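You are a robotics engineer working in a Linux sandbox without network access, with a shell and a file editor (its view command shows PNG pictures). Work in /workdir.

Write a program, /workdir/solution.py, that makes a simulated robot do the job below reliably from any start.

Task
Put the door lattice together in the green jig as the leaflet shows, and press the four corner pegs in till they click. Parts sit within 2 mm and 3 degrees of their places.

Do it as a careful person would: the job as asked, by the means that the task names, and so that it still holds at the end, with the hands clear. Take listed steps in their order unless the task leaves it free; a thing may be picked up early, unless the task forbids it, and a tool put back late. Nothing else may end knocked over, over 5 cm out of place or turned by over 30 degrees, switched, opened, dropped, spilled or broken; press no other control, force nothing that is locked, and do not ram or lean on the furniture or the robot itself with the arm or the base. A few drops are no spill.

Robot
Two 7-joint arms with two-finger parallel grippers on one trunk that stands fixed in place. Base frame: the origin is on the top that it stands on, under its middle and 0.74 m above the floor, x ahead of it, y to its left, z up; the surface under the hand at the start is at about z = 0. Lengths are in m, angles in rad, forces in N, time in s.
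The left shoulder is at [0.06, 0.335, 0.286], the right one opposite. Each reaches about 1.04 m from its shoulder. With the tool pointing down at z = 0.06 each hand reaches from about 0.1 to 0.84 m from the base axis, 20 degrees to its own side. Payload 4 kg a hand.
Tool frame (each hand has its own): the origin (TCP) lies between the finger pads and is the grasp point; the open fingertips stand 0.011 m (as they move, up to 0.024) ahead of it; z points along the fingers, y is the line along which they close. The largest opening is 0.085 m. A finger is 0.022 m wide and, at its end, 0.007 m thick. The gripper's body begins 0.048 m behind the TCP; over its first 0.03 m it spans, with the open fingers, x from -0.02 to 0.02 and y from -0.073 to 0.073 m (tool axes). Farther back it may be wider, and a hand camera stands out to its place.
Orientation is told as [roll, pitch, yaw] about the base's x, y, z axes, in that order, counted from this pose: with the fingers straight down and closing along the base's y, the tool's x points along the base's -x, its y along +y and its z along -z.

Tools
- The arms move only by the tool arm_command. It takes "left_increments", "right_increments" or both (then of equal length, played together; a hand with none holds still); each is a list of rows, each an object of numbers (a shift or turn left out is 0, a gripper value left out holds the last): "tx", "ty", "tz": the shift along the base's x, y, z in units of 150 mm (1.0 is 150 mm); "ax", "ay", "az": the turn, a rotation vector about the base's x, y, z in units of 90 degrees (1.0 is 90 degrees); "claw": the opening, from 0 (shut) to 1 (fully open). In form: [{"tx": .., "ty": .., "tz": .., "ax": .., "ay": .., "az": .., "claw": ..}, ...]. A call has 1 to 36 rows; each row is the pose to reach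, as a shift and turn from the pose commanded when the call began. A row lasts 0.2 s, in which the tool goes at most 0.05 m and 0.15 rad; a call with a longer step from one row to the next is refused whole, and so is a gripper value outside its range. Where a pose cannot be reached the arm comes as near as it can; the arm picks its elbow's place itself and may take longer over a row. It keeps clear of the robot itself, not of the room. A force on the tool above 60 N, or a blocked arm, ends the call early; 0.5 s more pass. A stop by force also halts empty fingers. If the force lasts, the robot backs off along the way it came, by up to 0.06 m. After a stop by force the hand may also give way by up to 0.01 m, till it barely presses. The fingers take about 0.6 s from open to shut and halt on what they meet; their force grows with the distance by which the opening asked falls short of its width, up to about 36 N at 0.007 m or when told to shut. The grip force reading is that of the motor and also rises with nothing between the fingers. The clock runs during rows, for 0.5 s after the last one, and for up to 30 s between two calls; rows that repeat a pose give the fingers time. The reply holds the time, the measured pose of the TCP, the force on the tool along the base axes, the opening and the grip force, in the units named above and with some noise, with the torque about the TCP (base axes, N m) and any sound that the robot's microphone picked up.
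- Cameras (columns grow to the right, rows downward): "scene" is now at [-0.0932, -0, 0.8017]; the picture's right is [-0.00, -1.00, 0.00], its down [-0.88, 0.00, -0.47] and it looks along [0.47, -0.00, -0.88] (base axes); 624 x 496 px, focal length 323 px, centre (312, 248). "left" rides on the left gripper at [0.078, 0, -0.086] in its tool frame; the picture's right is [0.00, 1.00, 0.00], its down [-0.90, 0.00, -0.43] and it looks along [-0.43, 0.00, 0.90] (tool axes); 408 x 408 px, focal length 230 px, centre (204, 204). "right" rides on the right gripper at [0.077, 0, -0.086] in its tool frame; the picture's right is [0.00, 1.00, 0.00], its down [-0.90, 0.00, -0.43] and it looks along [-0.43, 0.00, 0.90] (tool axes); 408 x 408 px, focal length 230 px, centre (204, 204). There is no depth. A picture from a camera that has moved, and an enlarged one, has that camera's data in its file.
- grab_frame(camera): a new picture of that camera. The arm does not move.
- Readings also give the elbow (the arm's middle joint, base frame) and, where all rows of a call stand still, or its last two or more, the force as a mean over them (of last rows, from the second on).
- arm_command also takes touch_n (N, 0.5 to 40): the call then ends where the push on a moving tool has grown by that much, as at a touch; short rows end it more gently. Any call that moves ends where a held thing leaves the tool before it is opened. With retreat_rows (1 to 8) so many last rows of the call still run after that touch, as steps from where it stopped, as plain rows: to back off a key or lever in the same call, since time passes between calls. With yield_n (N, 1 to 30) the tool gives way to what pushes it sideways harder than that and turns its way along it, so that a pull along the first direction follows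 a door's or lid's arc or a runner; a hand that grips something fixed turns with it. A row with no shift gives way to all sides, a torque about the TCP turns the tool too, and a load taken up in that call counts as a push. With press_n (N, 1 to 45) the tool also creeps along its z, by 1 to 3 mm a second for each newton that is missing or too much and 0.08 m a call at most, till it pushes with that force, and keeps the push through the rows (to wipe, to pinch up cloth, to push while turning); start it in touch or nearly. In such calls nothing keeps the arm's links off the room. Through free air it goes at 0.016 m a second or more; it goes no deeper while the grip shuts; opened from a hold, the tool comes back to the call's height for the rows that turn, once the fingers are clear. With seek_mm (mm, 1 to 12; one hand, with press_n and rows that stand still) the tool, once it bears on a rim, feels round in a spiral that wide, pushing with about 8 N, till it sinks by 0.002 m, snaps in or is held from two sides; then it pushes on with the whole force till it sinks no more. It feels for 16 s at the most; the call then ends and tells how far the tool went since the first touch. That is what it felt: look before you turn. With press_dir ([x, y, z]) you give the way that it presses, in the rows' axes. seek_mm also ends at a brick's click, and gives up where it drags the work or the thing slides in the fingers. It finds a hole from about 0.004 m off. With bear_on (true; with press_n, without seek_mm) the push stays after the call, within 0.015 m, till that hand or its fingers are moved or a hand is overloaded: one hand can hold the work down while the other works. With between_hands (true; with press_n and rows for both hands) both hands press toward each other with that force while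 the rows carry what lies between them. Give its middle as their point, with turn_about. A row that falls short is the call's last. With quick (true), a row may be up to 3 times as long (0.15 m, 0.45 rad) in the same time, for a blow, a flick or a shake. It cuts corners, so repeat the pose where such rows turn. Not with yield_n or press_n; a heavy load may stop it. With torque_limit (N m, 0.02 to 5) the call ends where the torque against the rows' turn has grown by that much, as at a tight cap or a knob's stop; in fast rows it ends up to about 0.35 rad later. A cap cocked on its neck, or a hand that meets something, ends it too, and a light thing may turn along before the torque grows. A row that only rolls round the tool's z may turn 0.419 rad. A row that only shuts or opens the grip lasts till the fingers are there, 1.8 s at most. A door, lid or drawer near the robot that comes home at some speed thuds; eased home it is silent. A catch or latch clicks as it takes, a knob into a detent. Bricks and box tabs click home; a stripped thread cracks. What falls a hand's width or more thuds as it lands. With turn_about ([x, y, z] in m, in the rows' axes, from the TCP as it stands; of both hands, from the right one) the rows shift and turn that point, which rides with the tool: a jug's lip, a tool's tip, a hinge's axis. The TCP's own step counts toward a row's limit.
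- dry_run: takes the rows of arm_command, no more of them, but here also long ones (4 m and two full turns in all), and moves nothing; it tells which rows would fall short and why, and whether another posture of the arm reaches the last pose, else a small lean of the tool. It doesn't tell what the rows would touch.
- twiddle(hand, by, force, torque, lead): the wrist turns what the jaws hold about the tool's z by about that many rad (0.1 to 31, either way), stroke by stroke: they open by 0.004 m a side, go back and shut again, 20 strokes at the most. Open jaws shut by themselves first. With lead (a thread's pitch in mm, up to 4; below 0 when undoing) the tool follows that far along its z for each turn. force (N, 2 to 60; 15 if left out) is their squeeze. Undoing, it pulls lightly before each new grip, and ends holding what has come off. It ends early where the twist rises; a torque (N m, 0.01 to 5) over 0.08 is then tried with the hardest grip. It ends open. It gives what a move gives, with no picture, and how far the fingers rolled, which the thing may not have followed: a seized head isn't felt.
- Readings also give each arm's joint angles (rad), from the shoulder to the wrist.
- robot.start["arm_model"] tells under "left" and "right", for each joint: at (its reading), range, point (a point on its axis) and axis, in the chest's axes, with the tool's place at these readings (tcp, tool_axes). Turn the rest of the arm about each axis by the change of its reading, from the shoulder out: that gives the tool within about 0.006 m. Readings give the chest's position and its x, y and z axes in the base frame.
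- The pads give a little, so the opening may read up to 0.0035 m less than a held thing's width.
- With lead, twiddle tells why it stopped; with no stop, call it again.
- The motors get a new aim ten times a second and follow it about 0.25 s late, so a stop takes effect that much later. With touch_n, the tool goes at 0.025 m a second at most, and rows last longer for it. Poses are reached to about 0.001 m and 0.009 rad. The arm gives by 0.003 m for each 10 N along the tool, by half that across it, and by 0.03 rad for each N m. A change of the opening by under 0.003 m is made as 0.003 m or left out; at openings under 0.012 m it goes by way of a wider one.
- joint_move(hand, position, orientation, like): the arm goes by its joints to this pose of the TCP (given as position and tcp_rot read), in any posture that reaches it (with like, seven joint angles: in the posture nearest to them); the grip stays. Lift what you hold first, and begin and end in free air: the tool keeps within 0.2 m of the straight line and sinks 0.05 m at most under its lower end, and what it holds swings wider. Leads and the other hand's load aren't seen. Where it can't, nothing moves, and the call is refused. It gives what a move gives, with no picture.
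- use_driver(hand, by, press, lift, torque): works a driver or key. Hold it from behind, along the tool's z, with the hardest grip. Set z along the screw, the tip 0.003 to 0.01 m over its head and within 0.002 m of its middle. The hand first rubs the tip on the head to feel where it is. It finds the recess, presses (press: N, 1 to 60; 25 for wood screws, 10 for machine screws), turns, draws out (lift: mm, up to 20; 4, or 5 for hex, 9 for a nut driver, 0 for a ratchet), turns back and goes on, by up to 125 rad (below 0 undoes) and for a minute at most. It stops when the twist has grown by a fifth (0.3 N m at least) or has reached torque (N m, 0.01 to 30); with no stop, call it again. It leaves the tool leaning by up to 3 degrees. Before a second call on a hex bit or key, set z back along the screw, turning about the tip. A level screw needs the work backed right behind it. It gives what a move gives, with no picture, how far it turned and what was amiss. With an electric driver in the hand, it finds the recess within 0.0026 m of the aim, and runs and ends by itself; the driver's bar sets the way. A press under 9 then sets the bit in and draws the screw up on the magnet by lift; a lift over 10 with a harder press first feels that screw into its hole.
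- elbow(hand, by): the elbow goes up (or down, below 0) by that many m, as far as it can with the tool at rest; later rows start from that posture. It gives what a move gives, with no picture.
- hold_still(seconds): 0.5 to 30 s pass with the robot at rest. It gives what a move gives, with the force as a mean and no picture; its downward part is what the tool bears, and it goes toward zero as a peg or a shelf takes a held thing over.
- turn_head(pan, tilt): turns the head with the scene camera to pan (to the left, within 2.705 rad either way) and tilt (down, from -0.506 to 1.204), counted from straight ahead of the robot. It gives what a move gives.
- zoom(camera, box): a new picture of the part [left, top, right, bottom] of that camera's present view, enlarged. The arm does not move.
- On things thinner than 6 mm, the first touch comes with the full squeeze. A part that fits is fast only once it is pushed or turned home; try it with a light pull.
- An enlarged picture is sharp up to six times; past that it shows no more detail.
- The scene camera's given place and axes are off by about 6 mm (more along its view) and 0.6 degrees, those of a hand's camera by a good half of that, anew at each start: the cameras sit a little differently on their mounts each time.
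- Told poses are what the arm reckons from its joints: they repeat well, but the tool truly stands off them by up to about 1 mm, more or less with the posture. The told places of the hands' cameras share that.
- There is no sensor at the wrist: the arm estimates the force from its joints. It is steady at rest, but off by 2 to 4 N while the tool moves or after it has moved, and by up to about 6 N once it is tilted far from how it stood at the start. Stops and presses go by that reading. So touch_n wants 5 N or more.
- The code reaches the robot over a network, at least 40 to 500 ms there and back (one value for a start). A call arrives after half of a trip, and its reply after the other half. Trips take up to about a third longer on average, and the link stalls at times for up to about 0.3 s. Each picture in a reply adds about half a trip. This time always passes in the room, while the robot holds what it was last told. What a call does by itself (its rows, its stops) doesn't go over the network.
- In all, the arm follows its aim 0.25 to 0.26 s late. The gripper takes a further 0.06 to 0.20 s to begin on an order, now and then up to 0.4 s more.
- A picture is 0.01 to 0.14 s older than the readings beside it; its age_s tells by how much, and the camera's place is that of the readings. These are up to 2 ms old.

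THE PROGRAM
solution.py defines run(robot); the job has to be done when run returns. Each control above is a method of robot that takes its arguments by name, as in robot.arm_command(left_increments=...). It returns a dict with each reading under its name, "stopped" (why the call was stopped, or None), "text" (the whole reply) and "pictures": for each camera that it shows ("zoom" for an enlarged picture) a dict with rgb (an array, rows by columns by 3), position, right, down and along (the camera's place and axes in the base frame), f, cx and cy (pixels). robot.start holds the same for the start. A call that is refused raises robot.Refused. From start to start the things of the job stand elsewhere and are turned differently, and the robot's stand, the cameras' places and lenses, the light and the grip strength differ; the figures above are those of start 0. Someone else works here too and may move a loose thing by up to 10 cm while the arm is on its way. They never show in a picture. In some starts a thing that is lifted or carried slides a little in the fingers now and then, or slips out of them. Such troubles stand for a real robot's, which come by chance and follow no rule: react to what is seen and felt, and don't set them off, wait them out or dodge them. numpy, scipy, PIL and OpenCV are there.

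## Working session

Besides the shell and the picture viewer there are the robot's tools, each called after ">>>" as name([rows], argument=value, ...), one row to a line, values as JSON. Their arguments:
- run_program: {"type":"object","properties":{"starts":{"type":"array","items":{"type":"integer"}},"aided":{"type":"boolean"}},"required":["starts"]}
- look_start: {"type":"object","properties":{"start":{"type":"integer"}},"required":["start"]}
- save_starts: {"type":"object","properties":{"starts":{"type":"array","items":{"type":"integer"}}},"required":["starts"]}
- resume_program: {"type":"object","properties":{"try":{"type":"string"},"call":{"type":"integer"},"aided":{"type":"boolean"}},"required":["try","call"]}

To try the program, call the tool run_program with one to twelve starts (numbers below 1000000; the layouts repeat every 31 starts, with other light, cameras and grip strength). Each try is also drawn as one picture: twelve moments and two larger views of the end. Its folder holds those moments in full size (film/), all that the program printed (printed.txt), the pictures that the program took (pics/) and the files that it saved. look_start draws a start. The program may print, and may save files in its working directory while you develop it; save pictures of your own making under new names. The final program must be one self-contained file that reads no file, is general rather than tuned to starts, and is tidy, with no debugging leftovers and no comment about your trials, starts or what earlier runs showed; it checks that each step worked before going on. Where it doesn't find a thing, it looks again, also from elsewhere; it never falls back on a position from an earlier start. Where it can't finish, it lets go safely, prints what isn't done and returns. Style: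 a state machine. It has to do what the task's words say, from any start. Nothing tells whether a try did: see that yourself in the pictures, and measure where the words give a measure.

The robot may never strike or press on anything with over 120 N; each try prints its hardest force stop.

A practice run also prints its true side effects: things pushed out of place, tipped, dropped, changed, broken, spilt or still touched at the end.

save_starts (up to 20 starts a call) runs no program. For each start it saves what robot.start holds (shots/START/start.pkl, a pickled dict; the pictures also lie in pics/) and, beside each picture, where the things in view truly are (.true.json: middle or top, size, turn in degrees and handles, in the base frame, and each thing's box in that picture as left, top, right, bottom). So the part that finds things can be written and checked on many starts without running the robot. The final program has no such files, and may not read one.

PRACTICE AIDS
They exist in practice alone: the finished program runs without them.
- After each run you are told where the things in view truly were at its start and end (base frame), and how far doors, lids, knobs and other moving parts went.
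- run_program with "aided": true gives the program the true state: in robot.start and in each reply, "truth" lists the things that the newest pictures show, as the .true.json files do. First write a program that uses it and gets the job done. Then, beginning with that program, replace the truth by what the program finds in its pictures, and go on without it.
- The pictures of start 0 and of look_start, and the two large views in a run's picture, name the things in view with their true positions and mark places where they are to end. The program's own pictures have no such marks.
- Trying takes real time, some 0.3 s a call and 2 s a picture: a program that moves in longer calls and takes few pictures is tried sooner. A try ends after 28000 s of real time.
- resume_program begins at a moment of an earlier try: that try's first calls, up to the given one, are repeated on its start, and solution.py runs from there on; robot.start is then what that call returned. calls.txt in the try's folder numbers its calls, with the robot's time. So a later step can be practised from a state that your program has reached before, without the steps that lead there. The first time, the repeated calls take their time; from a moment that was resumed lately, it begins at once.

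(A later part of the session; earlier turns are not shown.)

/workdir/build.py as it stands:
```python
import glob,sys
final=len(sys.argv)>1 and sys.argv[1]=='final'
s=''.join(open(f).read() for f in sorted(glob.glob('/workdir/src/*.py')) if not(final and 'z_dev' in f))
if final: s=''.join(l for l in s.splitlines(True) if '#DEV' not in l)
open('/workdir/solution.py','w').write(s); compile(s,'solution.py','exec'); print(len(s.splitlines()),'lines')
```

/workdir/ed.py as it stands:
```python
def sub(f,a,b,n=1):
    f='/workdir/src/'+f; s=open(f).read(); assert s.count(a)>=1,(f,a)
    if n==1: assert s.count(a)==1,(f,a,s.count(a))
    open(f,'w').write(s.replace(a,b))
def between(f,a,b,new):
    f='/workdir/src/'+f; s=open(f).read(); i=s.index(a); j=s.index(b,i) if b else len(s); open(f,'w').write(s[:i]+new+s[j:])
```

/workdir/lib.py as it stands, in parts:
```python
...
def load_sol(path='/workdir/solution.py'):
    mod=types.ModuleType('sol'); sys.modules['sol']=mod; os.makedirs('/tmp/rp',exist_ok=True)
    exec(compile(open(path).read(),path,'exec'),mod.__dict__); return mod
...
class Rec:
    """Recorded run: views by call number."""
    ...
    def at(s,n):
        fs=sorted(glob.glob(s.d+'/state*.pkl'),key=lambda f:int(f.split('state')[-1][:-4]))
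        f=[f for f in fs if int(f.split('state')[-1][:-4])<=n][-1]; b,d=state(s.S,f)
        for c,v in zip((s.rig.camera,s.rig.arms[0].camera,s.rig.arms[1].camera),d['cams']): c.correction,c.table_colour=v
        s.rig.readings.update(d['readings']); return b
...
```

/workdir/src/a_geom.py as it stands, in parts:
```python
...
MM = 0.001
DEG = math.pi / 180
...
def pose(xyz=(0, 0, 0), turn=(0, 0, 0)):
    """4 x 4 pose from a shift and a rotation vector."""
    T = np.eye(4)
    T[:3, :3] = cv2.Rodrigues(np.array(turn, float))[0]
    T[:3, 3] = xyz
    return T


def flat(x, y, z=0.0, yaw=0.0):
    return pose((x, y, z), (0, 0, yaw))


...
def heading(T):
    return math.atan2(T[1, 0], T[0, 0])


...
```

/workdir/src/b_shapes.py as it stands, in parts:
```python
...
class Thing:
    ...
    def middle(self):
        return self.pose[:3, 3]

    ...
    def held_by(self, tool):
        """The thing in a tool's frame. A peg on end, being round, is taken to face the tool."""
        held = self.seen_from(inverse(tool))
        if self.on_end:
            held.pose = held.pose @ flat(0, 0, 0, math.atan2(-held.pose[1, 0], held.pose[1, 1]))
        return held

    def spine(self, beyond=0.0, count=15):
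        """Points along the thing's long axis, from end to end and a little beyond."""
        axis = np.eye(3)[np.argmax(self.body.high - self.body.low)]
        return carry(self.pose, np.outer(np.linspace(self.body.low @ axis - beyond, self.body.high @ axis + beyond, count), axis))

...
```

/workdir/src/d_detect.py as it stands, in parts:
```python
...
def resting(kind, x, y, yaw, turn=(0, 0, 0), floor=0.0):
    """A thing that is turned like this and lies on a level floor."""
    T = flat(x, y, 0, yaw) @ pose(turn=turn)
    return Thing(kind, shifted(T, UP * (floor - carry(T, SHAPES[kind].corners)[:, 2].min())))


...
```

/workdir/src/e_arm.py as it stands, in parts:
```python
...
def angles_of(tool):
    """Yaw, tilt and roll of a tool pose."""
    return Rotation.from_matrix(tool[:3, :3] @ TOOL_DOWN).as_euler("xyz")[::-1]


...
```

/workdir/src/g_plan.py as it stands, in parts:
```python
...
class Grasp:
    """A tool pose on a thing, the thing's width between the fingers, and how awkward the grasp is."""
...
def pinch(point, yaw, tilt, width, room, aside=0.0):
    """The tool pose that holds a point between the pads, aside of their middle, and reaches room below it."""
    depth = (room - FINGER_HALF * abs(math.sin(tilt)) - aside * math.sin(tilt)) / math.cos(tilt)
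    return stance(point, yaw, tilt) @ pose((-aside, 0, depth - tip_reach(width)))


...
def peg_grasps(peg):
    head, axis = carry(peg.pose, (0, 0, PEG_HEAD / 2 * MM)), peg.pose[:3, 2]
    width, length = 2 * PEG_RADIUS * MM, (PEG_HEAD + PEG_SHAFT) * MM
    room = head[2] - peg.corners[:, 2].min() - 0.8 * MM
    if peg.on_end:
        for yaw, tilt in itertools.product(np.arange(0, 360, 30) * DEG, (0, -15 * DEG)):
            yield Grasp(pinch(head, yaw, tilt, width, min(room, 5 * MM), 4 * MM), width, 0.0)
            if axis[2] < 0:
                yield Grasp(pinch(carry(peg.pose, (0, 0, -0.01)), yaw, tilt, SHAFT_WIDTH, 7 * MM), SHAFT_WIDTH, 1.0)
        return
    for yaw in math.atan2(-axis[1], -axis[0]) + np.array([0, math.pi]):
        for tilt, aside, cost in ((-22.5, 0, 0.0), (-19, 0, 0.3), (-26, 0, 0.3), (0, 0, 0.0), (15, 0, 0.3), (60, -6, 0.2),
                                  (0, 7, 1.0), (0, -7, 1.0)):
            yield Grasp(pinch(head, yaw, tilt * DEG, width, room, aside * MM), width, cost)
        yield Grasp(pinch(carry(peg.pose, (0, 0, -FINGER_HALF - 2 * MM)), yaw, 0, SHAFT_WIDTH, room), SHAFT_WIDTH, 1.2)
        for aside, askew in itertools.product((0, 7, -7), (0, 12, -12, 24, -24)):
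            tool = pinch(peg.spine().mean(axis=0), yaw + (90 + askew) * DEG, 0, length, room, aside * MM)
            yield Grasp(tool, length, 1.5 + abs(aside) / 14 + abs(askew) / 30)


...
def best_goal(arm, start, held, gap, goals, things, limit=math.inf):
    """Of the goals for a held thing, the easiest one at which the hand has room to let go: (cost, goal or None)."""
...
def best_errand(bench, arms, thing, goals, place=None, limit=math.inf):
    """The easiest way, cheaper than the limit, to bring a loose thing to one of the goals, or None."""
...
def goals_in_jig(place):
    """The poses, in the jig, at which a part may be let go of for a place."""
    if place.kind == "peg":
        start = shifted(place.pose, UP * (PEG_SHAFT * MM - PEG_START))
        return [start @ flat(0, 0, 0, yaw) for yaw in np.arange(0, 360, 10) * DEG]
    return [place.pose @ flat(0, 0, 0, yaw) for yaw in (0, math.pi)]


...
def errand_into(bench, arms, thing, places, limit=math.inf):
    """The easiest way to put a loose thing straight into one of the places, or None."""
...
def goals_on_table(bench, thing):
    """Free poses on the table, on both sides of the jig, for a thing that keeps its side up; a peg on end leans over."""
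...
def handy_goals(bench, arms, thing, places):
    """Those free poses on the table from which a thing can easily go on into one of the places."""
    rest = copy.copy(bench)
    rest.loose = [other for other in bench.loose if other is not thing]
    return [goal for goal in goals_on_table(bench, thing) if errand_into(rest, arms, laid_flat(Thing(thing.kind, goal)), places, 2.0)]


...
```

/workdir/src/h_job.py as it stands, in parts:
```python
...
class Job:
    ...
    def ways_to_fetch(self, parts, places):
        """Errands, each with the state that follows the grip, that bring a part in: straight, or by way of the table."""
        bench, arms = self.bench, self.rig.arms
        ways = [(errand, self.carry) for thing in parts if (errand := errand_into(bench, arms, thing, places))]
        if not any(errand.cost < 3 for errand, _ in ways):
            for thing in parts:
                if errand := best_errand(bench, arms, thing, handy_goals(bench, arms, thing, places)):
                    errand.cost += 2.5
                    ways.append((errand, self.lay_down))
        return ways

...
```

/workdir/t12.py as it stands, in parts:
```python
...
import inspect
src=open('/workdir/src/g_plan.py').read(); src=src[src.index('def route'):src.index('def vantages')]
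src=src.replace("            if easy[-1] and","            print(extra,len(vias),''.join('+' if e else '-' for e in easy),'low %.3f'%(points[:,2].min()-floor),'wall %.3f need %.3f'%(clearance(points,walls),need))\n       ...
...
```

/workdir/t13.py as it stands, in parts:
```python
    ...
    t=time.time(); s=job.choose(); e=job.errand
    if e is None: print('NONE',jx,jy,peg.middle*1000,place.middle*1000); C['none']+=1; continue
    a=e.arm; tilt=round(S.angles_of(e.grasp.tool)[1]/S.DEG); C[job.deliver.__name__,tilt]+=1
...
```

```bash
cd /workdir && cat > t24.py <<'E'
from lib import *
S=load_sol(); S.log=lambda *a:None; np.set_printoptions(precision=2,suppress=True,linewidth=200)
r=Rec(S,'runs/012_start9'); b=r.at(9999); arms=r.rig.arms; leaf=b.walls[-1]
peg=S.resting('peg',.45,-.36,0,(0,np.pi/2,0))
for jx,jy in ((.35,.05),(.35,0),(.3,0),(.3,.05),(.3,.1)):
  b.jig=S.flat(jx,jy,0,np.pi/2); leaf.pose[:2,3]=[.57,jy+.05]
  for place in b.steps[5]:
    b.filled=[p for s in b.steps for p in s if p is not place]; b.loose=[]; out=[]
    for g in S.peg_grasps(peg):
        h=peg.held_by(g.tool); t=S.angles_of(g.tool)[1]/S.DEG
        cs=[S.best_goal(a,g.tool,h,g.width,[b.jig@x for x in S.goals_in_jig(place)],b.everything)[0] for a in arms]
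        if min(cs)<9: out.append('t%d %.1f/%.1f'%(t,*cs))
    H=S.handy_goals(b,arms,peg,[place])
    print(jx,jy,place.middle[:2]*1000,out,len(H),[(round(g[0,3],2),round(g[1,3],2),round(S.heading(g@S.pose(turn=(0,-1,0)))/S.DEG)) for g in H][:6])
E
python3 t24.py | sed 's/np.float64//g' | cut -c1-330
```

```text
0.35 0.05 [118. -88.] ['t-22 1.0/0.8', 't-25 1.0/0.4', 't59 0.1/0.1'] 24 [((0.37), (0.26), 0), ((0.37), (0.28), 45), ((0.37), (0.28), 90), ((0.37), (0.28), -135), ((0.37), (0.28), -90), ((0.37), (0.28), -45)]
0.35 0.05 [118.  88.] ['t-22 inf/0.5', 't-25 inf/0.4', 't59 0.1/0.1'] 16 [((0.37), (0.28), -135), ((0.37), (0.28), -90), ((0.37), (0.28), -45), ((0.37), (-0.18), 0), ((0.37), (-0.18), 45), ((0.37), (-0.18), 90)]
0.35 0.05 [-118.  -88.] ['t-22 inf/0.8', 't-19 inf/0.8', 't-25 0.7/0.7', 't59 0.1/0.1'] 26 [((0.37), (0.26), 0), ((0.37), (0.28), 45), ((0.37), (0.28), 90), ((0.37), (0.26), 180), ((0.37), (0.28), -135), ((0.37), (0.28), -90)]
0.35 0.05 [-118.   88.] ['t-22 0.9/inf', 't-25 0.9/inf', 't59 0.1/0.1'] 19 [((0.37), (0.26), 0), ((0.37), (0.28), 45), ((0.37), (0.28), 90), ((0.37), (0.28), -135), ((0.37), (0.28), -90), ((0.37), (0.28), -45)]
0.35 0 [118. -88.] ['t-22 0.9/1.0', 't-25 0.9/0.5', 't59 0.1/0.1'] 26 [((0.37), (0.22), 0), ((0.37), (0.22), 45), ((0.37), (0.24), 90), ((0.37), (0.22), 135), ((0.37), (0.22), 180), ((0.37), (0.22), -135)]
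0.35 0 [118.  88.] ['t-22 inf/0.6', 't-25 inf/0.6', 't59 0.1/0.1'] 19 [((0.37), (0.22), 0), ((0.37), (0.22), 135), ((0.37), (0.22), 180), ((0.37), (0.22), -135), ((0.37), (0.22), -90), ((0.37), (0.22), -45)]
0.35 0 [-118.  -88.] ['t-22 1.0/0.9', 't-19 inf/0.9', 't-25 0.6/0.9', 't59 0.2/0.1'] 26 [((0.37), (0.22), 0), ((0.37), (0.22), 45), ((0.37), (0.24), 90), ((0.37), (0.22), 135), ((0.37), (0.22), 180), ((0.37), (0.22), -135)]
0.35 0 [-118.   88.] ['t-22 0.6/inf', 't-25 0.6/inf', 't59 0.1/0.1'] 19 [((0.37), (0.22), 0), ((0.37), (0.22), 45), ((0.37), (0.24), 90), ((0.37), (0.22), -135), ((0.37), (0.22), -90), ((0.37), (0.22), -45)]
0.3 0 [118. -88.] ['t-22 inf/1.0', 't-19 inf/1.1', 't-25 inf/0.6', 't59 0.1/0.1'] 17 [((0.34), (0.22), 0), ((0.34), (0.22), -135), ((0.34), (0.22), -90), ((0.34), (0.22), -45), ((0.34), (-0.22), 0), ((0.34), (-0.22), 45)]
0.3 0 [118.  88.] ['t-22 inf/0.7', 't-25 inf/0.7', 't59 0.1/0.1'] 17 [((0.34), (0.22), 0), ((0.34), (0.22), -135), ((0.34), (0.22), -90), ((0.34), (0.22), -45), ((0.34), (-0.22), 0), ((0.34), (-0.22), 45)]
0.3 0 [-118.  -88.] ['t-22 0.7/inf', 't-19 1.1/inf', 't-25 0.6/inf', 't59 0.1/0.1'] 17 [((0.34), (0.22), 0), ((0.34), (0.22), 45), ((0.34), (0.24), 90), ((0.34), (0.22), -135), ((0.34), (0.22), -90), ((0.34), (0.22), -45)]
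0.3 0 [-118.   88.] ['t-22 0.7/inf', 't-25 0.7/inf', 't59 0.1/0.1'] 17 [((0.34), (0.22), 0), ((0.34), (0.22), 45), ((0.34), (0.24), 90), ((0.34), (0.22), -135), ((0.34), (0.22), -90), ((0.34), (0.22), -45)]
0.3 0.05 [118. -88.] ['t-22 inf/0.8', 't-19 inf/0.9', 't-25 inf/0.4', 't59 0.1/0.1'] 17 [((0.34), (0.28), -135), ((0.34), (0.28), -90), ((0.34), (0.28), -45), ((0.34), (-0.18), 0), ((0.34), (-0.18), 45), ((0.34), (-0.18), 90)]
0.3 0.05 [118.  88.] ['t-22 inf/0.5', 't-25 inf/0.5', 't59 0.1/0.1'] 16 [((0.34), (0.28), -135), ((0.34), (0.28), -90), ((0.34), (0.28), -45), ((0.34), (-0.18), 0), ((0.34), (-0.18), 45), ((0.34), (-0.18), 90)]
0.3 0.05 [-118.  -88.] ['t-22 0.9/1.0', 't-19 inf/1.0', 't-25 0.8/1.0', 't59 0.1/0.1'] 23 [((0.34), (0.26), 0), ((0.34), (0.28), 45), ((0.34), (0.28), 90), ((0.34), (0.28), -135), ((0.34), (0.28), -90), ((0.34), (0.28), -45)]
0.3 0.05 [-118.   88.] ['t-22 1.0/inf', 't-25 1.0/inf', 't59 0.1/0.1'] 18 [((0.34), (0.26), 0), ((0.34), (0.28), 45), ((0.34), (0.28), 90), ((0.34), (0.28), -90), ((0.34), (0.28), -45), ((0.34), (-0.18), 0)]
0.3 0.1 [118. -88.] ['t-22 inf/0.6', 't-19 inf/0.6', 't-25 inf/0.3', 't59 0.1/0.1'] 17 [((0.34), (0.32), -135), ((0.34), (0.32), -90), ((0.34), (0.32), -45), ((0.34), (-0.12), 0), ((0.34), (-0.12), 45), ((0.34), (-0.12), 90)]
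0.3 0.1 [118.  88.] ['t-22 inf/0.3', 't-25 inf/0.3', 't59 0.1/0.2'] 16 [((0.34), (0.32), -135), ((0.34), (0.32), -90), ((0.34), (0.32), -45), ((0.34), (-0.12), 0), ((0.34), (-0.12), 45), ((0.34), (-0.12), 90)]
0.3 0.1 [-118.  -88.] ['t-22 1.0/0.8', 't-19 inf/0.8', 't-25 1.0/0.8', 't59 0.1/0.1'] 24 [((0.34), (0.32), 0), ((0.34), (0.32), 45), ((0.34), (0.34), 90), ((0.34), (0.32), -135), ((0.34), (0.32), -90), ((0.34), (0.32), -45)]
0.3 0.1 [-118.   88.] ['t59 0.1/0.1'] 1 [((0.31), (-0.3), 45)]
```

```bash
cd /workdir && cat > t25.py <<'E'
from lib import *
S=load_sol(); S.log=lambda *a:None; np.set_printoptions(precision=2,suppress=True,linewidth=200)
r=Rec(S,'runs/012_start9'); b=r.at(9999); arms=r.rig.arms; leaf=b.walls[-1]
for jx,jy,x,y,k in ((.35,.05,.407,.239,1),(.3,0,.264,.214,1),(.35,.05,.231,-.298,3),(.3,0,.204,.28,0),(.3,0,.249,.265,3),(.35,.05,.17,-.4,0),(.35,.05,.64,-.14,0),(.35,.05,.15,-.1,0)):
    b.jig=S.flat(jx,jy,0,np.pi/2); leaf.pose[:2,3]=[.57,jy+.05]; place=b.steps[5][k]; b.filled=[p for s in b.steps for p in s if p is not place]
    b.loose=[]; H=S.handy_goals(b,arms,S.resting('peg',x,y,0,(0,np.pi/2,0)),[place]); out=[]
    for yaw in range(0,360,30):
        peg=S.resting('peg',x,y,yaw*S.DEG,(0,np.pi/2,0)); b.loose=[peg]
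        e=S.errand_into(b,arms,peg,[place]); h=S.best_errand(b,arms,peg,H); a=S.best_errand(b,arms,peg,S.goals_on_table(b,peg)) if not(e or h) else None
        out.append('D' if e else 'h' if h else 'a' if a else '.')
    print(jx,jy,x,y,k,''.join(out))
E
python3 t25.py
```

```text
0.35 0.05 0.407 0.239 1 hhhhhDDDhDDD
0.3 0 0.264 0.214 1 DDhDhhhhhDDD
0.35 0.05 0.231 -0.298 3 DDDDhhhhhhhh
0.3 0 0.204 0.28 0 Dh.hhhhh.DDD
0.3 0 0.249 0.265 3 DDDhhhhhhDDD
0.35 0.05 0.17 -0.4 0 DDD.hhhha.DD
0.35 0.05 0.64 -0.14 0 ...h...DDD..
0.35 0.05 0.15 -0.1 0 DDD..hhhh..D
```

```bash
cd /workdir && cat > e1.py <<'E'
from ed import *
sub('g_plan.py','''        for aside, askew in itertools.product((0, 7, -7), (0, 12, -12, 24, -24)):
            tool = pinch(peg.spine().mean(axis=0), yaw + (90 + askew) * DEG, 0, length, room, aside * MM)
            yield Grasp(tool, length, 1.5 + abs(aside) / 14 + abs(askew) / 30)
''','''        for (tilt, aside), askew in itertools.product(((0, 0), (0, 7), (0, -7), (24, -6), (-24, 6)), (0, 12, -12, 24, -24)):
            tool = pinch(peg.spine().mean(axis=0), yaw + (90 + askew) * DEG, tilt * DEG, length, room, aside * MM)
            yield Grasp(tool, length, 1.5 + abs(tilt) / 48 + abs(aside) / 14 + abs(askew) / 30)
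''')
sub('h_job.py','''                if errand := best_errand(bench, arms, thing, handy_goals(bench, arms, thing, places)):
                    errand.cost += 2.5
                    ways.append((errand, self.lay_down))
''','''                errand = best_errand(bench, arms, thing, handy_goals(bench, arms, thing, places))
                if not errand and thing.kind == "peg":
                    errand = best_errand(bench, arms, thing, goals_on_table(bench, thing))
                if errand:
                    errand.cost += 2.5
                    ways.append((errand, self.lay_down))
''')
E
python3 e1.py && python3 build.py && sed -i "s/print('NONE',jx,jy,peg.middle\*1000,/print('NONE',jx,jy,peg.middle*1000,peg.pose[:3,2]*100,/" t13.py && (python3 t25.py > o3.txt;  python3 t13.py 2 > o1.txt & python3 t13.py 3 > o2.txt; wait; cat o3.txt o1.txt o2.txt)
```

```text
2241 lines
0.35 0.05 0.407 0.239 1 hhhhhDDDhDDD
0.3 0 0.264 0.214 1 DDhDhhhhhDDD
0.35 0.05 0.231 -0.298 3 DDDDhhhhhhhh
0.3 0 0.204 0.28 0 DhhhhhhhhDDD
0.3 0 0.249 0.265 3 DDDhhhhhhDDD
0.35 0.05 0.17 -0.4 0 DDDhhhhhhhDD
0.35 0.05 0.64 -0.14 0 hh.h.hhDDD.h
0.35 0.05 0.15 -0.1 0 DDDhhhhhhhhD
NONE 0.35 0.05 [407. 239.   7.] [-84.  54.   0.] [118.  88.  30.]
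NONE 0.3 0.0 [264. 214.   7.] [42. 91.  0.] [118.  88.  30.]
Counter({('lay_down', -22): 26, ('carry', -22): 17, ('carry', 60): 3, ('lay_down', -23): 3, ('lay_down', 0): 3, ('carry', -26): 2, 'none': 2, ('carry', -23): 2, ('lay_down', -26): 1, ('lay_down', 15): 1})
NONE 0.3 0.0 [249. 265.   7.] [ 97. -24.   0.] [-118.   88.   30.]
Counter({('carry', -22): 25, ('lay_down', -22): 15, ('lay_down', 0): 4, ('carry', -23): 4, ('lay_down', -23): 4, ('lay_down', -24): 2, ('lay_down', -26): 1, ('carry', -26): 1, ('lay_down', 15): 1, ('carry', -19): 1, 'none': 1, ('carry', 60): 1})
```

```bash
cd /workdir && cat > t26.py <<'E'
from lib import *
S=load_sol(); S.log=lambda *a:None; np.set_printoptions(precision=2,suppress=True,linewidth=200)
r=Rec(S,'runs/012_start9'); b=r.at(9999); arms=r.rig.arms; leaf=b.walls[-1]
for jx,jy,x,y,ax,k in ((.35,.05,.407,.239,(-84,54),1),(.3,0,.264,.214,(42,91),1),(.3,0,.249,.265,(97,-24),3)):
    b.jig=b.calibrated=S.flat(jx,jy,0,np.pi/2); leaf.pose[:2,3]=[.57,jy+.05]; place=b.steps[5][k]; b.filled=[p for s in b.steps for p in s if p is not place]
    peg=S.resting('peg',x,y,np.arctan2(ax[1],ax[0]),(0,np.pi/2,0)); b.loose=[peg]
    H=S.handy_goals(b,arms,peg,[place]); e=S.errand_into(b,arms,peg,[place]); h=S.best_errand(b,arms,peg,H)
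    print(len(H),e and e.cost,h and h.cost,peg.aloft)
E
python3 t26.py; grep -n "b.jig=" t13.py | cut -c1-160
```

```text
16 1.0254848628193662 0.026619473103397736 False
17 None 0.39726600518994903 False
17 0.6539736465729172 0.0009577278428582786 False
10:    jx,jy=rng.choice([.3,.35]),rng.choice([0,.05,.1]); b.jig=S.flat(jx,jy,0,np.pi/2); leaf.pose[:2,3]=[.57,jy+.05]
```

```bash
cd /workdir && sed -i 's/b.jig=S.flat(jx,jy,0,np.pi\/2)/b.jig=b.calibrated=S.flat(jx,jy,0,np.pi\/2)/' t13.py && (python3 t13.py 2 > o1.txt & python3 t13.py 3 > o2.txt; wait; cat o1.txt o2.txt); python3 build.py; tail -4 solution.py
```

```text
Counter({('lay_down', -22): 22, ('carry', -22): 21, ('carry', -26): 7, ('lay_down', -23): 4, ('carry', 60): 2, ('carry', -23): 2, ('lay_down', -26): 1, ('lay_down', 15): 1})
Counter({('carry', -22): 23, ('lay_down', -22): 16, ('carry', -26): 8, ('lay_down', 0): 5, ('lay_down', -23): 3, ('carry', -23): 2, ('carry', -19): 1, ('lay_down', 15): 1, ('carry', 60): 1})
2241 lines
        rows.append(dict(zip(("tx", "ty", "tz", "ax", "ay", "az"), map(float, [*(T[:3, 3] - base[:3, 3]) / 0.15, *turn / (math.pi / 2)]))))
    rows[-3]['claw'] = float((arm.gap + 0.004 + 0.008 * rng.random()) / FULL_GAP)
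    job.rig.call('arm_command', **{f'{arm.name}_increments': rows}); log('   DEVDROP', arm.held.kind, arm.load[0].middle * 1000)
    arm.grip(0); raise Trouble('dev drop kept')
```

>>> run_program(starts=[9,12,5,7,40,43,44,34], aided=true)

```text
start 9: the program ran to its end; ended at 1537 s after 678 calls; force stops 0; side effects: none; picture: runs/015_start9/film.png
truly, at the start (base frame, m): 
truly, at the end (base frame, m): long frame rail middle [0.212, 0.1, 0.021], turned -90.0 degrees; long frame rail middle [0.388, 0.1, 0.021], turned -90.0 degrees; long lattice bar middle [0.3, 0.1, 0.021], turned 90.0 degrees; long lattice bar middle [0.256, 0.101, 0.021], turned -90.0 degrees; long lattice bar middle [0.344, 0.1, 0.021], turned -90.0 degrees; short frame stile middle [0.3, 0.218, 0.021], turned 180.0 degrees; short frame stile middle [0.3, -0.018, 0.021], turned 0.0 degrees; short lattice bar middle [0.3, 0.028, 0.021], turned 180.0 degrees; short lattice bar middle [0.3, 0.076, 0.021], turned 0.0 degrees; short lattice bar middle [0.3, 0.172, 0.021], turned 0.0 degrees; short lattice bar middle [0.3, 0.124, 0.021], turned 180.0 degrees
Setback: a short lattice bar slipped out of the fingers
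Setback: a corner peg slipped out of the fingers
No corner peg was found that can be taken.
Not in place: 1 x corner peg

start 12: the program ran to its end; ended at 894 s after 457 calls; force stops 0; side effects: none; picture: runs/015_start12/film.png
truly, at the start (base frame, m): 
truly, at the end (base frame, m): long frame rail middle [0.262, 0.05, 0.021], turned 90.0 degrees; long frame rail middle [0.438, 0.05, 0.021], turned -90.0 degrees; long lattice bar middle [0.35, 0.05, 0.021], turned 90.0 degrees; long lattice bar middle [0.306, 0.05, 0.021], turned -90.0 degrees; long lattice bar middle [0.394, 0.05, 0.021], turned -90.0 degrees; short frame stile middle [0.351, 0.168, 0.021], turned 0.0 degrees; short frame stile middle [0.35, -0.068, 0.021], turned 0.0 degrees; short lattice bar middle [0.35, 0.074, 0.021], turned 0.0 degrees; short lattice bar middle [0.35, -0.022, 0.021], turned 0.0 degrees; short lattice bar middle [0.35, 0.026, 0.021], turned 180.0 degrees; short lattice bar middle [0.35, 0.122, 0.021], turned 180.0 degrees; corner peg middle [0.439, 0.168, 0.027], turned -61.0 degrees; corner peg middle [0.263, 0.168, 0.028], turned -7.0 degrees; corner peg middle [0.438, -0.069, 0.027], turned 61.0 degrees; corner peg middle [0.262, -0.068, 0.028], turned -20.0 degrees
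The lattice is together and its pegs are home.

start 5: the program ran to its end; ended at 1181 s after 520 calls; force stops 0; side effects: none; picture: runs/015_start5/film.png
truly, at the start (base frame, m): 
truly, at the end (base frame, m): long frame rail middle [0.438, 0.05, 0.021], turned 90.0 degrees; long frame rail middle [0.262, 0.05, 0.021], turned -90.0 degrees; long lattice bar middle [0.35, 0.05, 0.021], turned -90.0 degrees; long lattice bar middle [0.306, 0.05, 0.021], turned -90.0 degrees; long lattice bar middle [0.394, 0.05, 0.021], turned -90.0 degrees; short frame stile middle [0.35, -0.068, 0.021], turned 180.0 degrees; short frame stile middle [0.35, 0.168, 0.021], turned 0.0 degrees; short lattice bar middle [0.35, 0.074, 0.021], turned 0.0 degrees; short lattice bar middle [0.35, -0.022, 0.021], turned 0.0 degrees; short lattice bar middle [0.35, 0.122, 0.021], turned 0.0 degrees; short lattice bar middle [0.35, 0.026, 0.021], turned 0.0 degrees; corner peg middle [0.262, -0.068, 0.028], turned 0.0 degrees; corner peg middle [0.438, -0.068, 0.028], turned 110.0 degrees; corner peg middle [0.262, 0.169, 0.028], turned -21.0 degrees; corner peg middle [0.438, 0.168, 0.028], turned -61.0 degrees
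Setback: a short frame stile slipped out of the fingers
Setback: a short lattice bar slipped out of the fingers
The lattice is together and its pegs are home.

start 7: the program ran to its end; ended at 704 s after 426 calls; force stops 0; side effects: none; picture: runs/015_start7/film.png
truly, at the start (base frame, m): 
truly, at the end (base frame, m): long frame rail middle [0.262, 0.05, 0.021], turned -90.0 degrees; long frame rail middle [0.438, 0.05, 0.021], turned -90.0 degrees; long lattice bar middle [0.35, 0.05, 0.021], turned -90.0 degrees; long lattice bar middle [0.306, 0.05, 0.021], turned -90.0 degrees; long lattice bar middle [0.394, 0.05, 0.021], turned -90.0 degrees; short frame stile middle [0.351, 0.168, 0.021], turned 0.0 degrees; short frame stile middle [0.35, -0.068, 0.021], turned 0.0 degrees; short lattice bar middle [0.35, 0.122, 0.021], turned 0.0 degrees; short lattice bar middle [0.35, 0.074, 0.021], turned 0.0 degrees; short lattice bar middle [0.35, 0.026, 0.021], turned 180.0 degrees; short lattice bar middle [0.35, -0.022, 0.021], turned 180.0 degrees; corner peg middle [0.262, -0.068, 0.028], turned 10.0 degrees; corner peg middle [0.439, 0.168, 0.028], turned -60.0 degrees; corner peg middle [0.438, -0.068, 0.028], turned 110.0 degrees; corner peg middle [0.263, 0.168, 0.028], turned -19.0 degrees
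The lattice is together and its pegs are home.

start 40: the program ran to its end; ended at 1747 s after 750 calls; force stops 0; side effects: none; picture: runs/015_start40/film.png
truly, at the start (base frame, m): 
truly, at the end (base frame, m): long frame rail middle [0.212, 0.1, 0.021], turned -90.0 degrees; long frame rail middle [0.388, 0.1, 0.021], turned -90.0 degrees; long lattice bar middle [0.3, 0.1, 0.021], turned 90.0 degrees; long lattice bar middle [0.256, 0.101, 0.021], turned -90.0 degrees; long lattice bar middle [0.344, 0.1, 0.021], turned -90.0 degrees; short frame stile middle [0.3, 0.219, 0.021], turned -180.0 degrees; short frame stile middle [0.3, -0.018, 0.021], turned 0.0 degrees; short lattice bar middle [0.3, 0.172, 0.021], turned 0.0 degrees; short lattice bar middle [0.3, 0.076, 0.021], turned 0.0 degrees; short lattice bar middle [0.3, 0.028, 0.021], turned 0.0 degrees; short lattice bar middle [0.3, 0.124, 0.021], turned 180.0 degrees; corner peg middle [0.388, 0.219, 0.027], turned -63.0 degrees; corner peg middle [0.212, 0.218, 0.028], turned -12.0 degrees; corner peg middle [0.312, 0.318, 0.007], turned 45.0 degrees
Setback: a short lattice bar slipped out of the fingers
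Setback: a corner peg slipped out of the fingers
Setback: a corner peg slipped out of the fingers
Not in place: 1 x corner peg

start 43: the program ran to its end; ended at 1005 s after 487 calls; force stops 0; side effects: none; picture: runs/015_start43/film.png
truly, at the start (base frame, m): 
truly, at the end (base frame, m): long frame rail middle [0.262, 0.05, 0.021], turned 90.0 degrees; long frame rail middle [0.438, 0.05, 0.021], turned -90.0 degrees; long lattice bar middle [0.35, 0.05, 0.021], turned 90.0 degrees; long lattice bar middle [0.306, 0.05, 0.021], turned -90.0 degrees; long lattice bar middle [0.394, 0.05, 0.021], turned -90.0 degrees; short frame stile middle [0.349, 0.169, 0.021], turned 0.0 degrees; short frame stile middle [0.35, -0.067, 0.021], turned 0.0 degrees; short lattice bar middle [0.35, 0.074, 0.021], turned 0.0 degrees; short lattice bar middle [0.35, -0.022, 0.021], turned 0.0 degrees; short lattice bar middle [0.35, 0.026, 0.021], turned 180.0 degrees; short lattice bar middle [0.35, 0.122, 0.021], turned 180.0 degrees; corner peg middle [0.437, 0.169, 0.028], turned -46.0 degrees; corner peg middle [0.261, 0.169, 0.028], turned -9.0 degrees; corner peg middle [0.438, -0.068, 0.028], turned 92.0 degrees; corner peg middle [0.262, -0.067, 0.028], turned -30.0 degrees
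The lattice is together and its pegs are home.

start 44: the program ran to its end; ended at 581 s after 343 calls; force stops 0; side effects: none; picture: runs/015_start44/film.png
truly, at the start (base frame, m): 
truly, at the end (base frame, m): long frame rail middle [0.438, 0.05, 0.021], turned -90.0 degrees; long frame rail middle [0.262, 0.05, 0.021], turned -90.0 degrees; long lattice bar middle [0.35, 0.05, 0.021], turned -90.0 degrees; long lattice bar middle [0.394, 0.05, 0.021], turned -90.0 degrees; long lattice bar middle [0.306, 0.05, 0.021], turned -90.0 degrees; short frame stile middle [0.35, 0.168, 0.021], turned 0.0 degrees; short frame stile middle [0.35, -0.068, 0.021], turned 0.0 degrees; short lattice bar middle [0.35, 0.122, 0.021], turned 0.0 degrees; short lattice bar middle [0.35, 0.074, 0.021], turned 0.0 degrees; short lattice bar middle [0.35, 0.026, 0.021], turned 0.0 degrees; short lattice bar middle [0.35, -0.022, 0.021], turned 0.0 degrees; corner peg middle [0.274, -0.25, 0.007], turned 88.0 degrees; corner peg middle [0.438, -0.069, 0.034], turned 91.0 degrees; corner peg middle [0.541, -0.312, 0.007], turned 70.0 degrees; corner peg middle [0.536, -0.419, 0.007], turned 164.0 degrees
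Setback: a short lattice bar slipped out of the fingers
Setback: there is no free spot on the table
Setback: there is no free spot on the table
Setback: there is no free spot on the table
Setback: there is no free spot on the table
Setback: there is no free spot on the table
Setback: there is no free spot on the table
Setback: there is no free spot on the table
Setback: there is no free spot on the table
Setback: there is no free spot on the table
Setback: there is no free spot on the table
Setback: there is no free spot on the table
Setback: there is no free spot on the table
Setback: there is no free spot on the table
Setback: there is no free spot on the table
Setback: there is no free spot on the table
Setback: there is no free spot on the table
Setback: there is no free spot on the table
Setback: there is no free spot on the table
Setback: there is no free spot on the table
Setback: there is no free spot on the table
Not in place: 4 x corner peg

start 34: the program ran to its end; ended at 950 s after 440 calls; force stops 0; side effects: none; picture: runs/015_start34/film.png
truly, at the start (base frame, m): 
truly, at the end (base frame, m): long frame rail middle [0.438, 0.05, 0.021], turned -90.0 degrees; long frame rail middle [0.262, 0.05, 0.021], turned -90.0 degrees; long lattice bar middle [0.35, 0.05, 0.021], turned -90.0 degrees; long lattice bar middle [0.394, 0.05, 0.021], turned -90.0 degrees; long lattice bar middle [0.306, 0.05, 0.021], turned -90.0 degrees; short frame stile middle [0.35, 0.168, 0.021], turned 0.0 degrees; short frame stile middle [0.349, -0.068, 0.021], turned 0.0 degrees; short lattice bar middle [0.35, 0.074, 0.021], turned 0.0 degrees; short lattice bar middle [0.35, 0.026, 0.021], turned 0.0 degrees; short lattice bar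 middle [0.35, -0.022, 0.021], turned -180.0 degrees; short lattice bar middle [0.35, 0.122, 0.021], turned 0.0 degrees; corner peg middle [0.438, 0.168, 0.028], turned -59.0 degrees; corner peg middle [0.262, 0.168, 0.027], turned -19.0 degrees; corner peg middle [0.261, -0.068, 0.028], turned 26.0 degrees; corner peg middle [0.437, -0.068, 0.028], turned -40.0 degrees
The lattice is together and its pegs are home.
```

```bash
cd /workdir && n=$(grep -n "no free spot" runs/015_start44/log.txt | head -1 | cut -d: -f1); sed -n "$((n-34)),$((n+6))p" runs/015_start44/log.txt | cut -c1-220
```

```text
   free [  0.97   0.42   0.27  -1.26  10.78 -11.61] [ 0.51  0.28  1.81  8.74 20.67  2.85] 0.95 63
   held [  0.85   0.39  -0.02  -0.21   0.49 -11.53] [0.13 0.22 0.38 4.83 4.72 2.09] 0.95 62
   jig [ 0.05 -0.59 -0.03  0.04 -0.03  0.34] [0.22 0.14 0.13 0.48 0.49 1.54] 0.75 106
   seat -0.5921851397097224 [-0.12 -0.03 -0.59] [1.8, 3.0, 4.7] [-0.48, 0.27, 0.04]
STATE check t 505 tries 4
   travel left [205.27  49.13 209.26] [-179.87  -10.      0.  ] 17 miss 0.6 None
   pic 318 grab_frame
   travel left [426.05  46.13 149.26] [150.13 -10.     0.  ] 9 miss 0.7 None
   pic 320 grab_frame
   jig [-1.04  2.48 -0.45  0.27 -0.38  0.99] [0.19 0.31 0.37 1.98 1.95 1.6 ] 0.93 70
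   jig [ 0.63 -2.24  0.38 -0.13  0.11 -0.24] [0.15 0.22 0.35 1.79 1.79 1.16] 0.78 148
   measure dark [ 0. 44. 21.] [-0.32 -0.12 -0.41 -0.32 -0.42  0.92] [0.34 0.1  0.27 2.93 3.69 1.17] 0.89 175
STATE choose t 512 tries 0
   saved 320
   errand left pegS(644,-143,7 q1.00) carry [-118.  -88.   30.] cost 0.40 open 26 [-168.84   60.      0.  ] [-3.25  0.   25.44]
STATE approach t 512 tries 0
   travel left [ 588.04 -139.55  165.93] [-168.84   25.      0.  ] 14 miss 0.8 None
   pic 322 grab_frame
   seen pegS(644,-141,7 q0.96)
STATE choose t 517 tries 1
   saved 322
   errand left pegS(644,-141,7 q0.96) carry [-118.  -88.   30.] cost 0.42 open 26 [-164.42   60.      0.  ] [-3.25  0.   25.44]
STATE take t 517 tries 1
   travel left [ 624.7  -146.06   52.63] [-164.42   60.      0.  ] 9 miss 0.7 None
   pic 324 zoom
   pre [ -0.13  -1.24   0.    -0.    -0.   -69.13] [0.05 0.05 0.   0.   0.   4.58] 1.00 96
   down 0.06622305379367852 0.5577581509390205 [-0.3, 0.2, 3.8]
   grip 13.899999999999999 43.0 [-0.2, 1.7, 1.4]
STATE carry t 527 tries 1
   travel left [438.62 -53.16 103.7 ] [-90.25 -30.01  -0.04] 31 miss 0.9 None
   pic 330 zoom
   likeliest pegS(438,-72,86 q0.90) 0.10 pegU(438,-67,85 q1.00) 0.16 pegU(438,-67,85 q1.00) 0.16 pegU(438,-67,85 q1.00) 0.16
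   turned (array([-0. , -0.9,  0. ]), np.float64(0.9))
STATE lay_down t 534 tries 1
TROUBLE there is no free spot on the table
STATE recover t 534 tries 2
STATE lay_down t 534 tries 2
TROUBLE there is no free spot on the table
STATE recover t 534 tries 3
STATE lay_down t 534 tries 3
TROUBLE there is no free spot on the table
```

```bash
cd /workdir && n=$(grep -n "corner peg slipped" runs/015_start9/log.txt | head -1 | cut -d: -f1); sed -n "$((n-14)),\$p" runs/015_start9/log.txt | grep -v -E "^   (pic|saved|call|jig|free|measure|press|likeliest)|STATE (choose|press|insert)" | cut -c1-170 | head -120
```

```text
STATE carry t 754 tries 1
   travel right [231.47 215.49  97.42] [-9.66 67.43  0.18] 57 miss 1.3 None
   turned (array([-0.01,  0.1 , -0.  ]), np.float64(1.0))
   held [   2.62    0.77    1.13   -1.88 -101.87   -5.63] [0.35 0.07 0.49 9.52 7.33 6.34] 1.00 56
   insert 0.8864178974914219 [0.23 0.16 7.11] [0.8, -1.4, 1.9]
TROUBLE a corner peg slipped out of the fingers
STATE recover t 779 tries 2
STATE comb t 781 tries 2
   travel right [ 100.  -655.   260.7] [180.   0.   0.] 80 miss 0.6 None
   travel left [353.16 198.57 197.66] [150. -10.   0.] 19 miss 0.5 None
   travel left [195.27 364.96 251.99] [180.  10.   0.] 10 miss 0.7 None
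   travel left [235.94  71.5  197.66] [120. -10.   0.] 14 miss 0.6 None
   elbow left [ 0.34  0.4  -0.86  1.92  0.31  1.15 -0.29] [ 0.8   0.29 -0.23  1.93  0.08  1.11 -0.02]
   rod red 0 0.0
   rod pale 0 0.0
   astray [212.7  222.16  44.82] 3
   errand right pegS(447,-356,7 q1.00) carry [118.  88.  30.] cost 0.35 open 26 [156.36 -22.5    0.  ] [-5.08  0.   24.46]
STATE approach t 815 tries 2
   travel left [100.  655.  260.7] [180.   0.   0.] 24 miss 0.8 None
   travel right [ 396.04 -338.36  148.62] [156.36  10.     0.  ] 16 miss 0.9 None
   seen pegS(447,-355,7 q1.00)
   errand right pegS(447,-355,7 q1.00) carry [118.  88.  30.] cost 0.35 open 26 [155.17 -22.5    0.  ] [-5.08 -0.   24.46]
STATE take t 836 tries 3
   travel right [ 459.77 -360.65   57.75] [155.17 -22.5    0.  ] 8 miss 0.6 None
   pre [-0.76  0.57  0.   -0.   -0.   52.04] [0.08 0.04 0.   0.   0.   4.28] 1.00 96
   down 0.04919201946991872 0.49819182944864054 [1.0, -1.7, -1.4]
   grip 14.1 25.4 [0.9, -1.0, -0.3]
STATE carry t 851 tries 3
   travel right [231.34 215.34  97.69] [-9.02 67.6   0.58] 49 miss 1.2 None
   turned (array([-0.01,  0.  , -0.  ]), np.float64(0.9824561403508771))
   held [  1.12   1.18  -0.31  -5.66  -6.62 -12.77] [0.38 0.06 0.53 9.39 7.04 6.18] 0.96 57
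   insert 7.2586943272024484 [-0.49  0.3   0.74] [2.4, -2.5, 3.5]
   travel right [218.12 218.22 112.04] [-10.49  14.     0.  ] 10 miss 0.5 None
   travel right [206.47 220.28  88.42] [-10.71  14.     0.  ] 2 miss 0.9 None
   errand left pegS(475,150,7 q0.83) lay_down None cost 2.61 open 26 [135.77   0.     0.  ] [-5.5   0.   18.31]
STATE approach t 885 tries 0
   travel right [ 100.  -655.   260.7] [180.   0.   0.] 47 miss 1.0 None
   travel left [464.69 187.36 178.09] [135.77  10.     0.  ] 24 miss 0.4 None
   seen pegS(475,149,7 q0.93)
   errand left pegS(475,149,7 q0.93) lay_down None cost 2.61 open 26 [135.23   0.     0.  ] [-5.5   0.   18.31]
STATE take t 928 tries 1
   travel left [479.07 145.43  55.41] [135.23   0.     0.  ] 6 miss 0.6 None
   pre [-0.05 -1.19  0.    0.   -0.   10.49] [0.03 0.05 0.   0.   0.   4.27] 1.00 106
   down -0.3149956686199461 0.8554337364826679 [-1.7, -0.2, 0.3]
   grip 14.1 25.7 [-1.6, 0.0, 0.7]
STATE lay_down t 960 tries 1
   travel left [ 344.44 -123.24   55.3 ] [135.19   0.     0.29] 16 miss 0.7 None
   laid 3.0000020154668796 [-2.6, 0.6, 4.5]
   errand right pegS(340,-120,7 q1.00) carry [118. -88.  30.] cost 0.59 open 26 [135.  -22.5   0. ] [-5.08  0.   24.46]
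STATE approach t 978 tries 1
   travel left [100.  655.  260.7] [180.   0.   0.] 41 miss 1.0 None
   travel right [ 330.16 -118.75  208.62] [135.  10.   0.] 22 miss 0.4 None
   seen blockU(440,-179,11 q0.95) pegS(338,-120,7 q0.79) pegS(449,-92,7 q0.71)
   errand right pegS(338,-120,7 q0.79) carry [118. -88.  30.] cost 0.59 open 26 [135.37 -22.5    0.  ] [-5.08  0.   24.46]
STATE take t 998 tries 2
   travel right [ 347.55 -129.75   57.75] [135.37 -22.5    0.  ] 8 miss 0.6 None
   pre [ 2.08  0.89  0.   -0.    0.   -3.52] [0.08 0.04 0.   0.   0.   4.24] 1.00 97
   down -0.45080910309316935 0.49548247171013393 [1.9, -0.2, -1.4]
   grip 14.1 26.1 [2.1, -0.1, -1.3]
STATE carry t 1012 tries 2
   travel right [397.2  201.97  97.66] [-59.7   67.6    0.13] 45 miss 0.6 None
   turned (array([0.  , 0.01, 0.  ]), np.float64(1.0))
   held [  1.83   0.18   0.21   0.72 -11.18   1.68] [0.34 0.06 0.48 9.34 8.09 6.09] 0.98 55
   insert 6.776666157178111 [-0.08 -0.03  1.22] [0.3, -2.8, 3.3]
   travel right [387.72 218.73 111.06] [-59.87   0.     0.  ] 12 miss 0.4 None
   travel right [387.44 219.21  85.78] [-59.87   0.     0.  ] 2 miss 0.6 None
   errand left pegS(449,-92,7 q0.71) lay_down None cost 4.59 open 39 [81.78  0.    0.  ] [ 7.   -2.5  17.71]
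STATE approach t 1042 tries 0
   travel right [ 100.  -655.   260.7] [180.   0.   0.] 48 miss 0.9 None
   travel left [460.93 -47.57 178.09] [81.78 10.   -0.  ] 37 miss 0.7 None
   seen pegS(450,-90,7 q0.96)
   errand left pegS(450,-90,7 q0.96) lay_down None cost 4.89 open 39 [86.46  0.    0.  ] [ 1.02 -2.28 17.71]
STATE take t 1075 tries 1
   travel left [447.68 -88.99  54.81] [86.46  0.    0.  ] 6 miss 1.0 None
   pre [-0.57  0.14  0.    0.   -0.    3.87] [0.05 0.05 0.   0.   0.   5.14] 1.00 80
   down -0.41435661107473365 0.8724314663189259 [-1.0, 0.9, 1.0]
   grip 27.2 26.2 [-1.2, 1.1, 1.6]
STATE lay_down t 1093 tries 1
   travel left [ 338.01 -119.07   54.7 ] [69.24 -0.11  0.11] 10 miss 0.7 None
   laid 3.700000028005135 [-1.5, 0.0, 0.8]
   errand right pegS(340,-120,7 q1.00) carry [-118.  -88.   30.] cost 0.73 open 26 [135.  -22.5   0. ] [-5.08  0.   24.46]
STATE approach t 1107 tries 1
   travel left [100.  655.  260.7] [180.   0.   0.] 40 miss 0.5 None
   travel right [ 330.16 -118.75  208.62] [135.  10.   0.] 22 miss 0.5 None
   seen blockU(440,-179,11 q0.94) pegS(341,-112,7 q0.71)
   errand right pegS(341,-112,7 q0.71) carry [-118.  -88.   30.] cost 0.73 open 26 [135.48 -22.5    0.  ] [-5.08  0.   24.46]
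STATE take t 1122 tries 2
   travel right [ 351.19 -122.35   57.75] [135.48 -22.5    0.  ] 8 miss 0.5 None
   pre [  3.28   0.7    0.    -0.     0.   -10.94] [0.08 0.03 0.   0.   0.   4.44] 1.00 98
   down -0.5508075566434574 0.775842973754621 [-0.4, -1.1, 0.8]
   grip 14.1 25.6 [-0.3, -1.1, 0.8]
STATE carry t 1131 tries 2
   travel right [380.51   2.27  96.94] [109.82  67.31  -0.27] 23 miss 0.6 None
   turned (array([ 0.01,  0.01, -0.  ]), np.float64(0.8727272727272727))
   held [ -0.64   0.01  -0.91   3.16 -17.7    8.5 ] [0.47 0.08 0.69 9.54 9.54 6.83] 0.85 55
   insert 6.366609757861734 [-0.1   1.06  1.63] [1.1, 1.7, 3.9]
   travel right [387.55 -17.19 110.82] [111.15   0.     0.  ] 13 miss 0.8 None
   travel right [387.92 -17.05  85.71] [111.1   0.    0. ] 2 miss 0.7 None
STATE search t 1160 tries 0
STATE survey t 1160 tries 0
   travel right [ 100.  -655.   260.7] [180.   0.   0.] 31 miss 1.0 None
   loose blockU(440,-179,11 q0.96)
STATE search t 1169 tries 0
   travel right [ 228.69 -511.27  201.52] [-150.   10.    0.] 8 miss 0.9 None
   seen
STATE search t 1176 tries 0
   travel right [ 100.  -655.   260.7] [180.   0.   0.] 8 miss 1.0 None
   travel left [229.38 511.67 200.99] [150.  10.   0.] 8 miss 0.6 None
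   seen
STATE search t 1181 tries 0
   travel left [100.  655.  260.7] [180.   0.   0.] 8 miss 0.6 None
   travel right [ 448.69 -461.27  201.52] [-150.   10.    0.] 15 miss 0.6 None
   seen
STATE search t 1189 tries 0
   travel right [ 100.  -655.   260.7] [180.   0.   0.] 15 miss 0.4 None
   travel left [449.38 461.67 200.99] [150.  10.   0.] 15 miss 0.6 None
   seen
STATE search t 1197 tries 0
   travel left [100.  655.  260.7] [180.   0.   0.] 15 miss 1.0 None
   travel right [ 528.69 -161.27  201.52] [-150.   10.    0.] 28 miss 0.5 None
```

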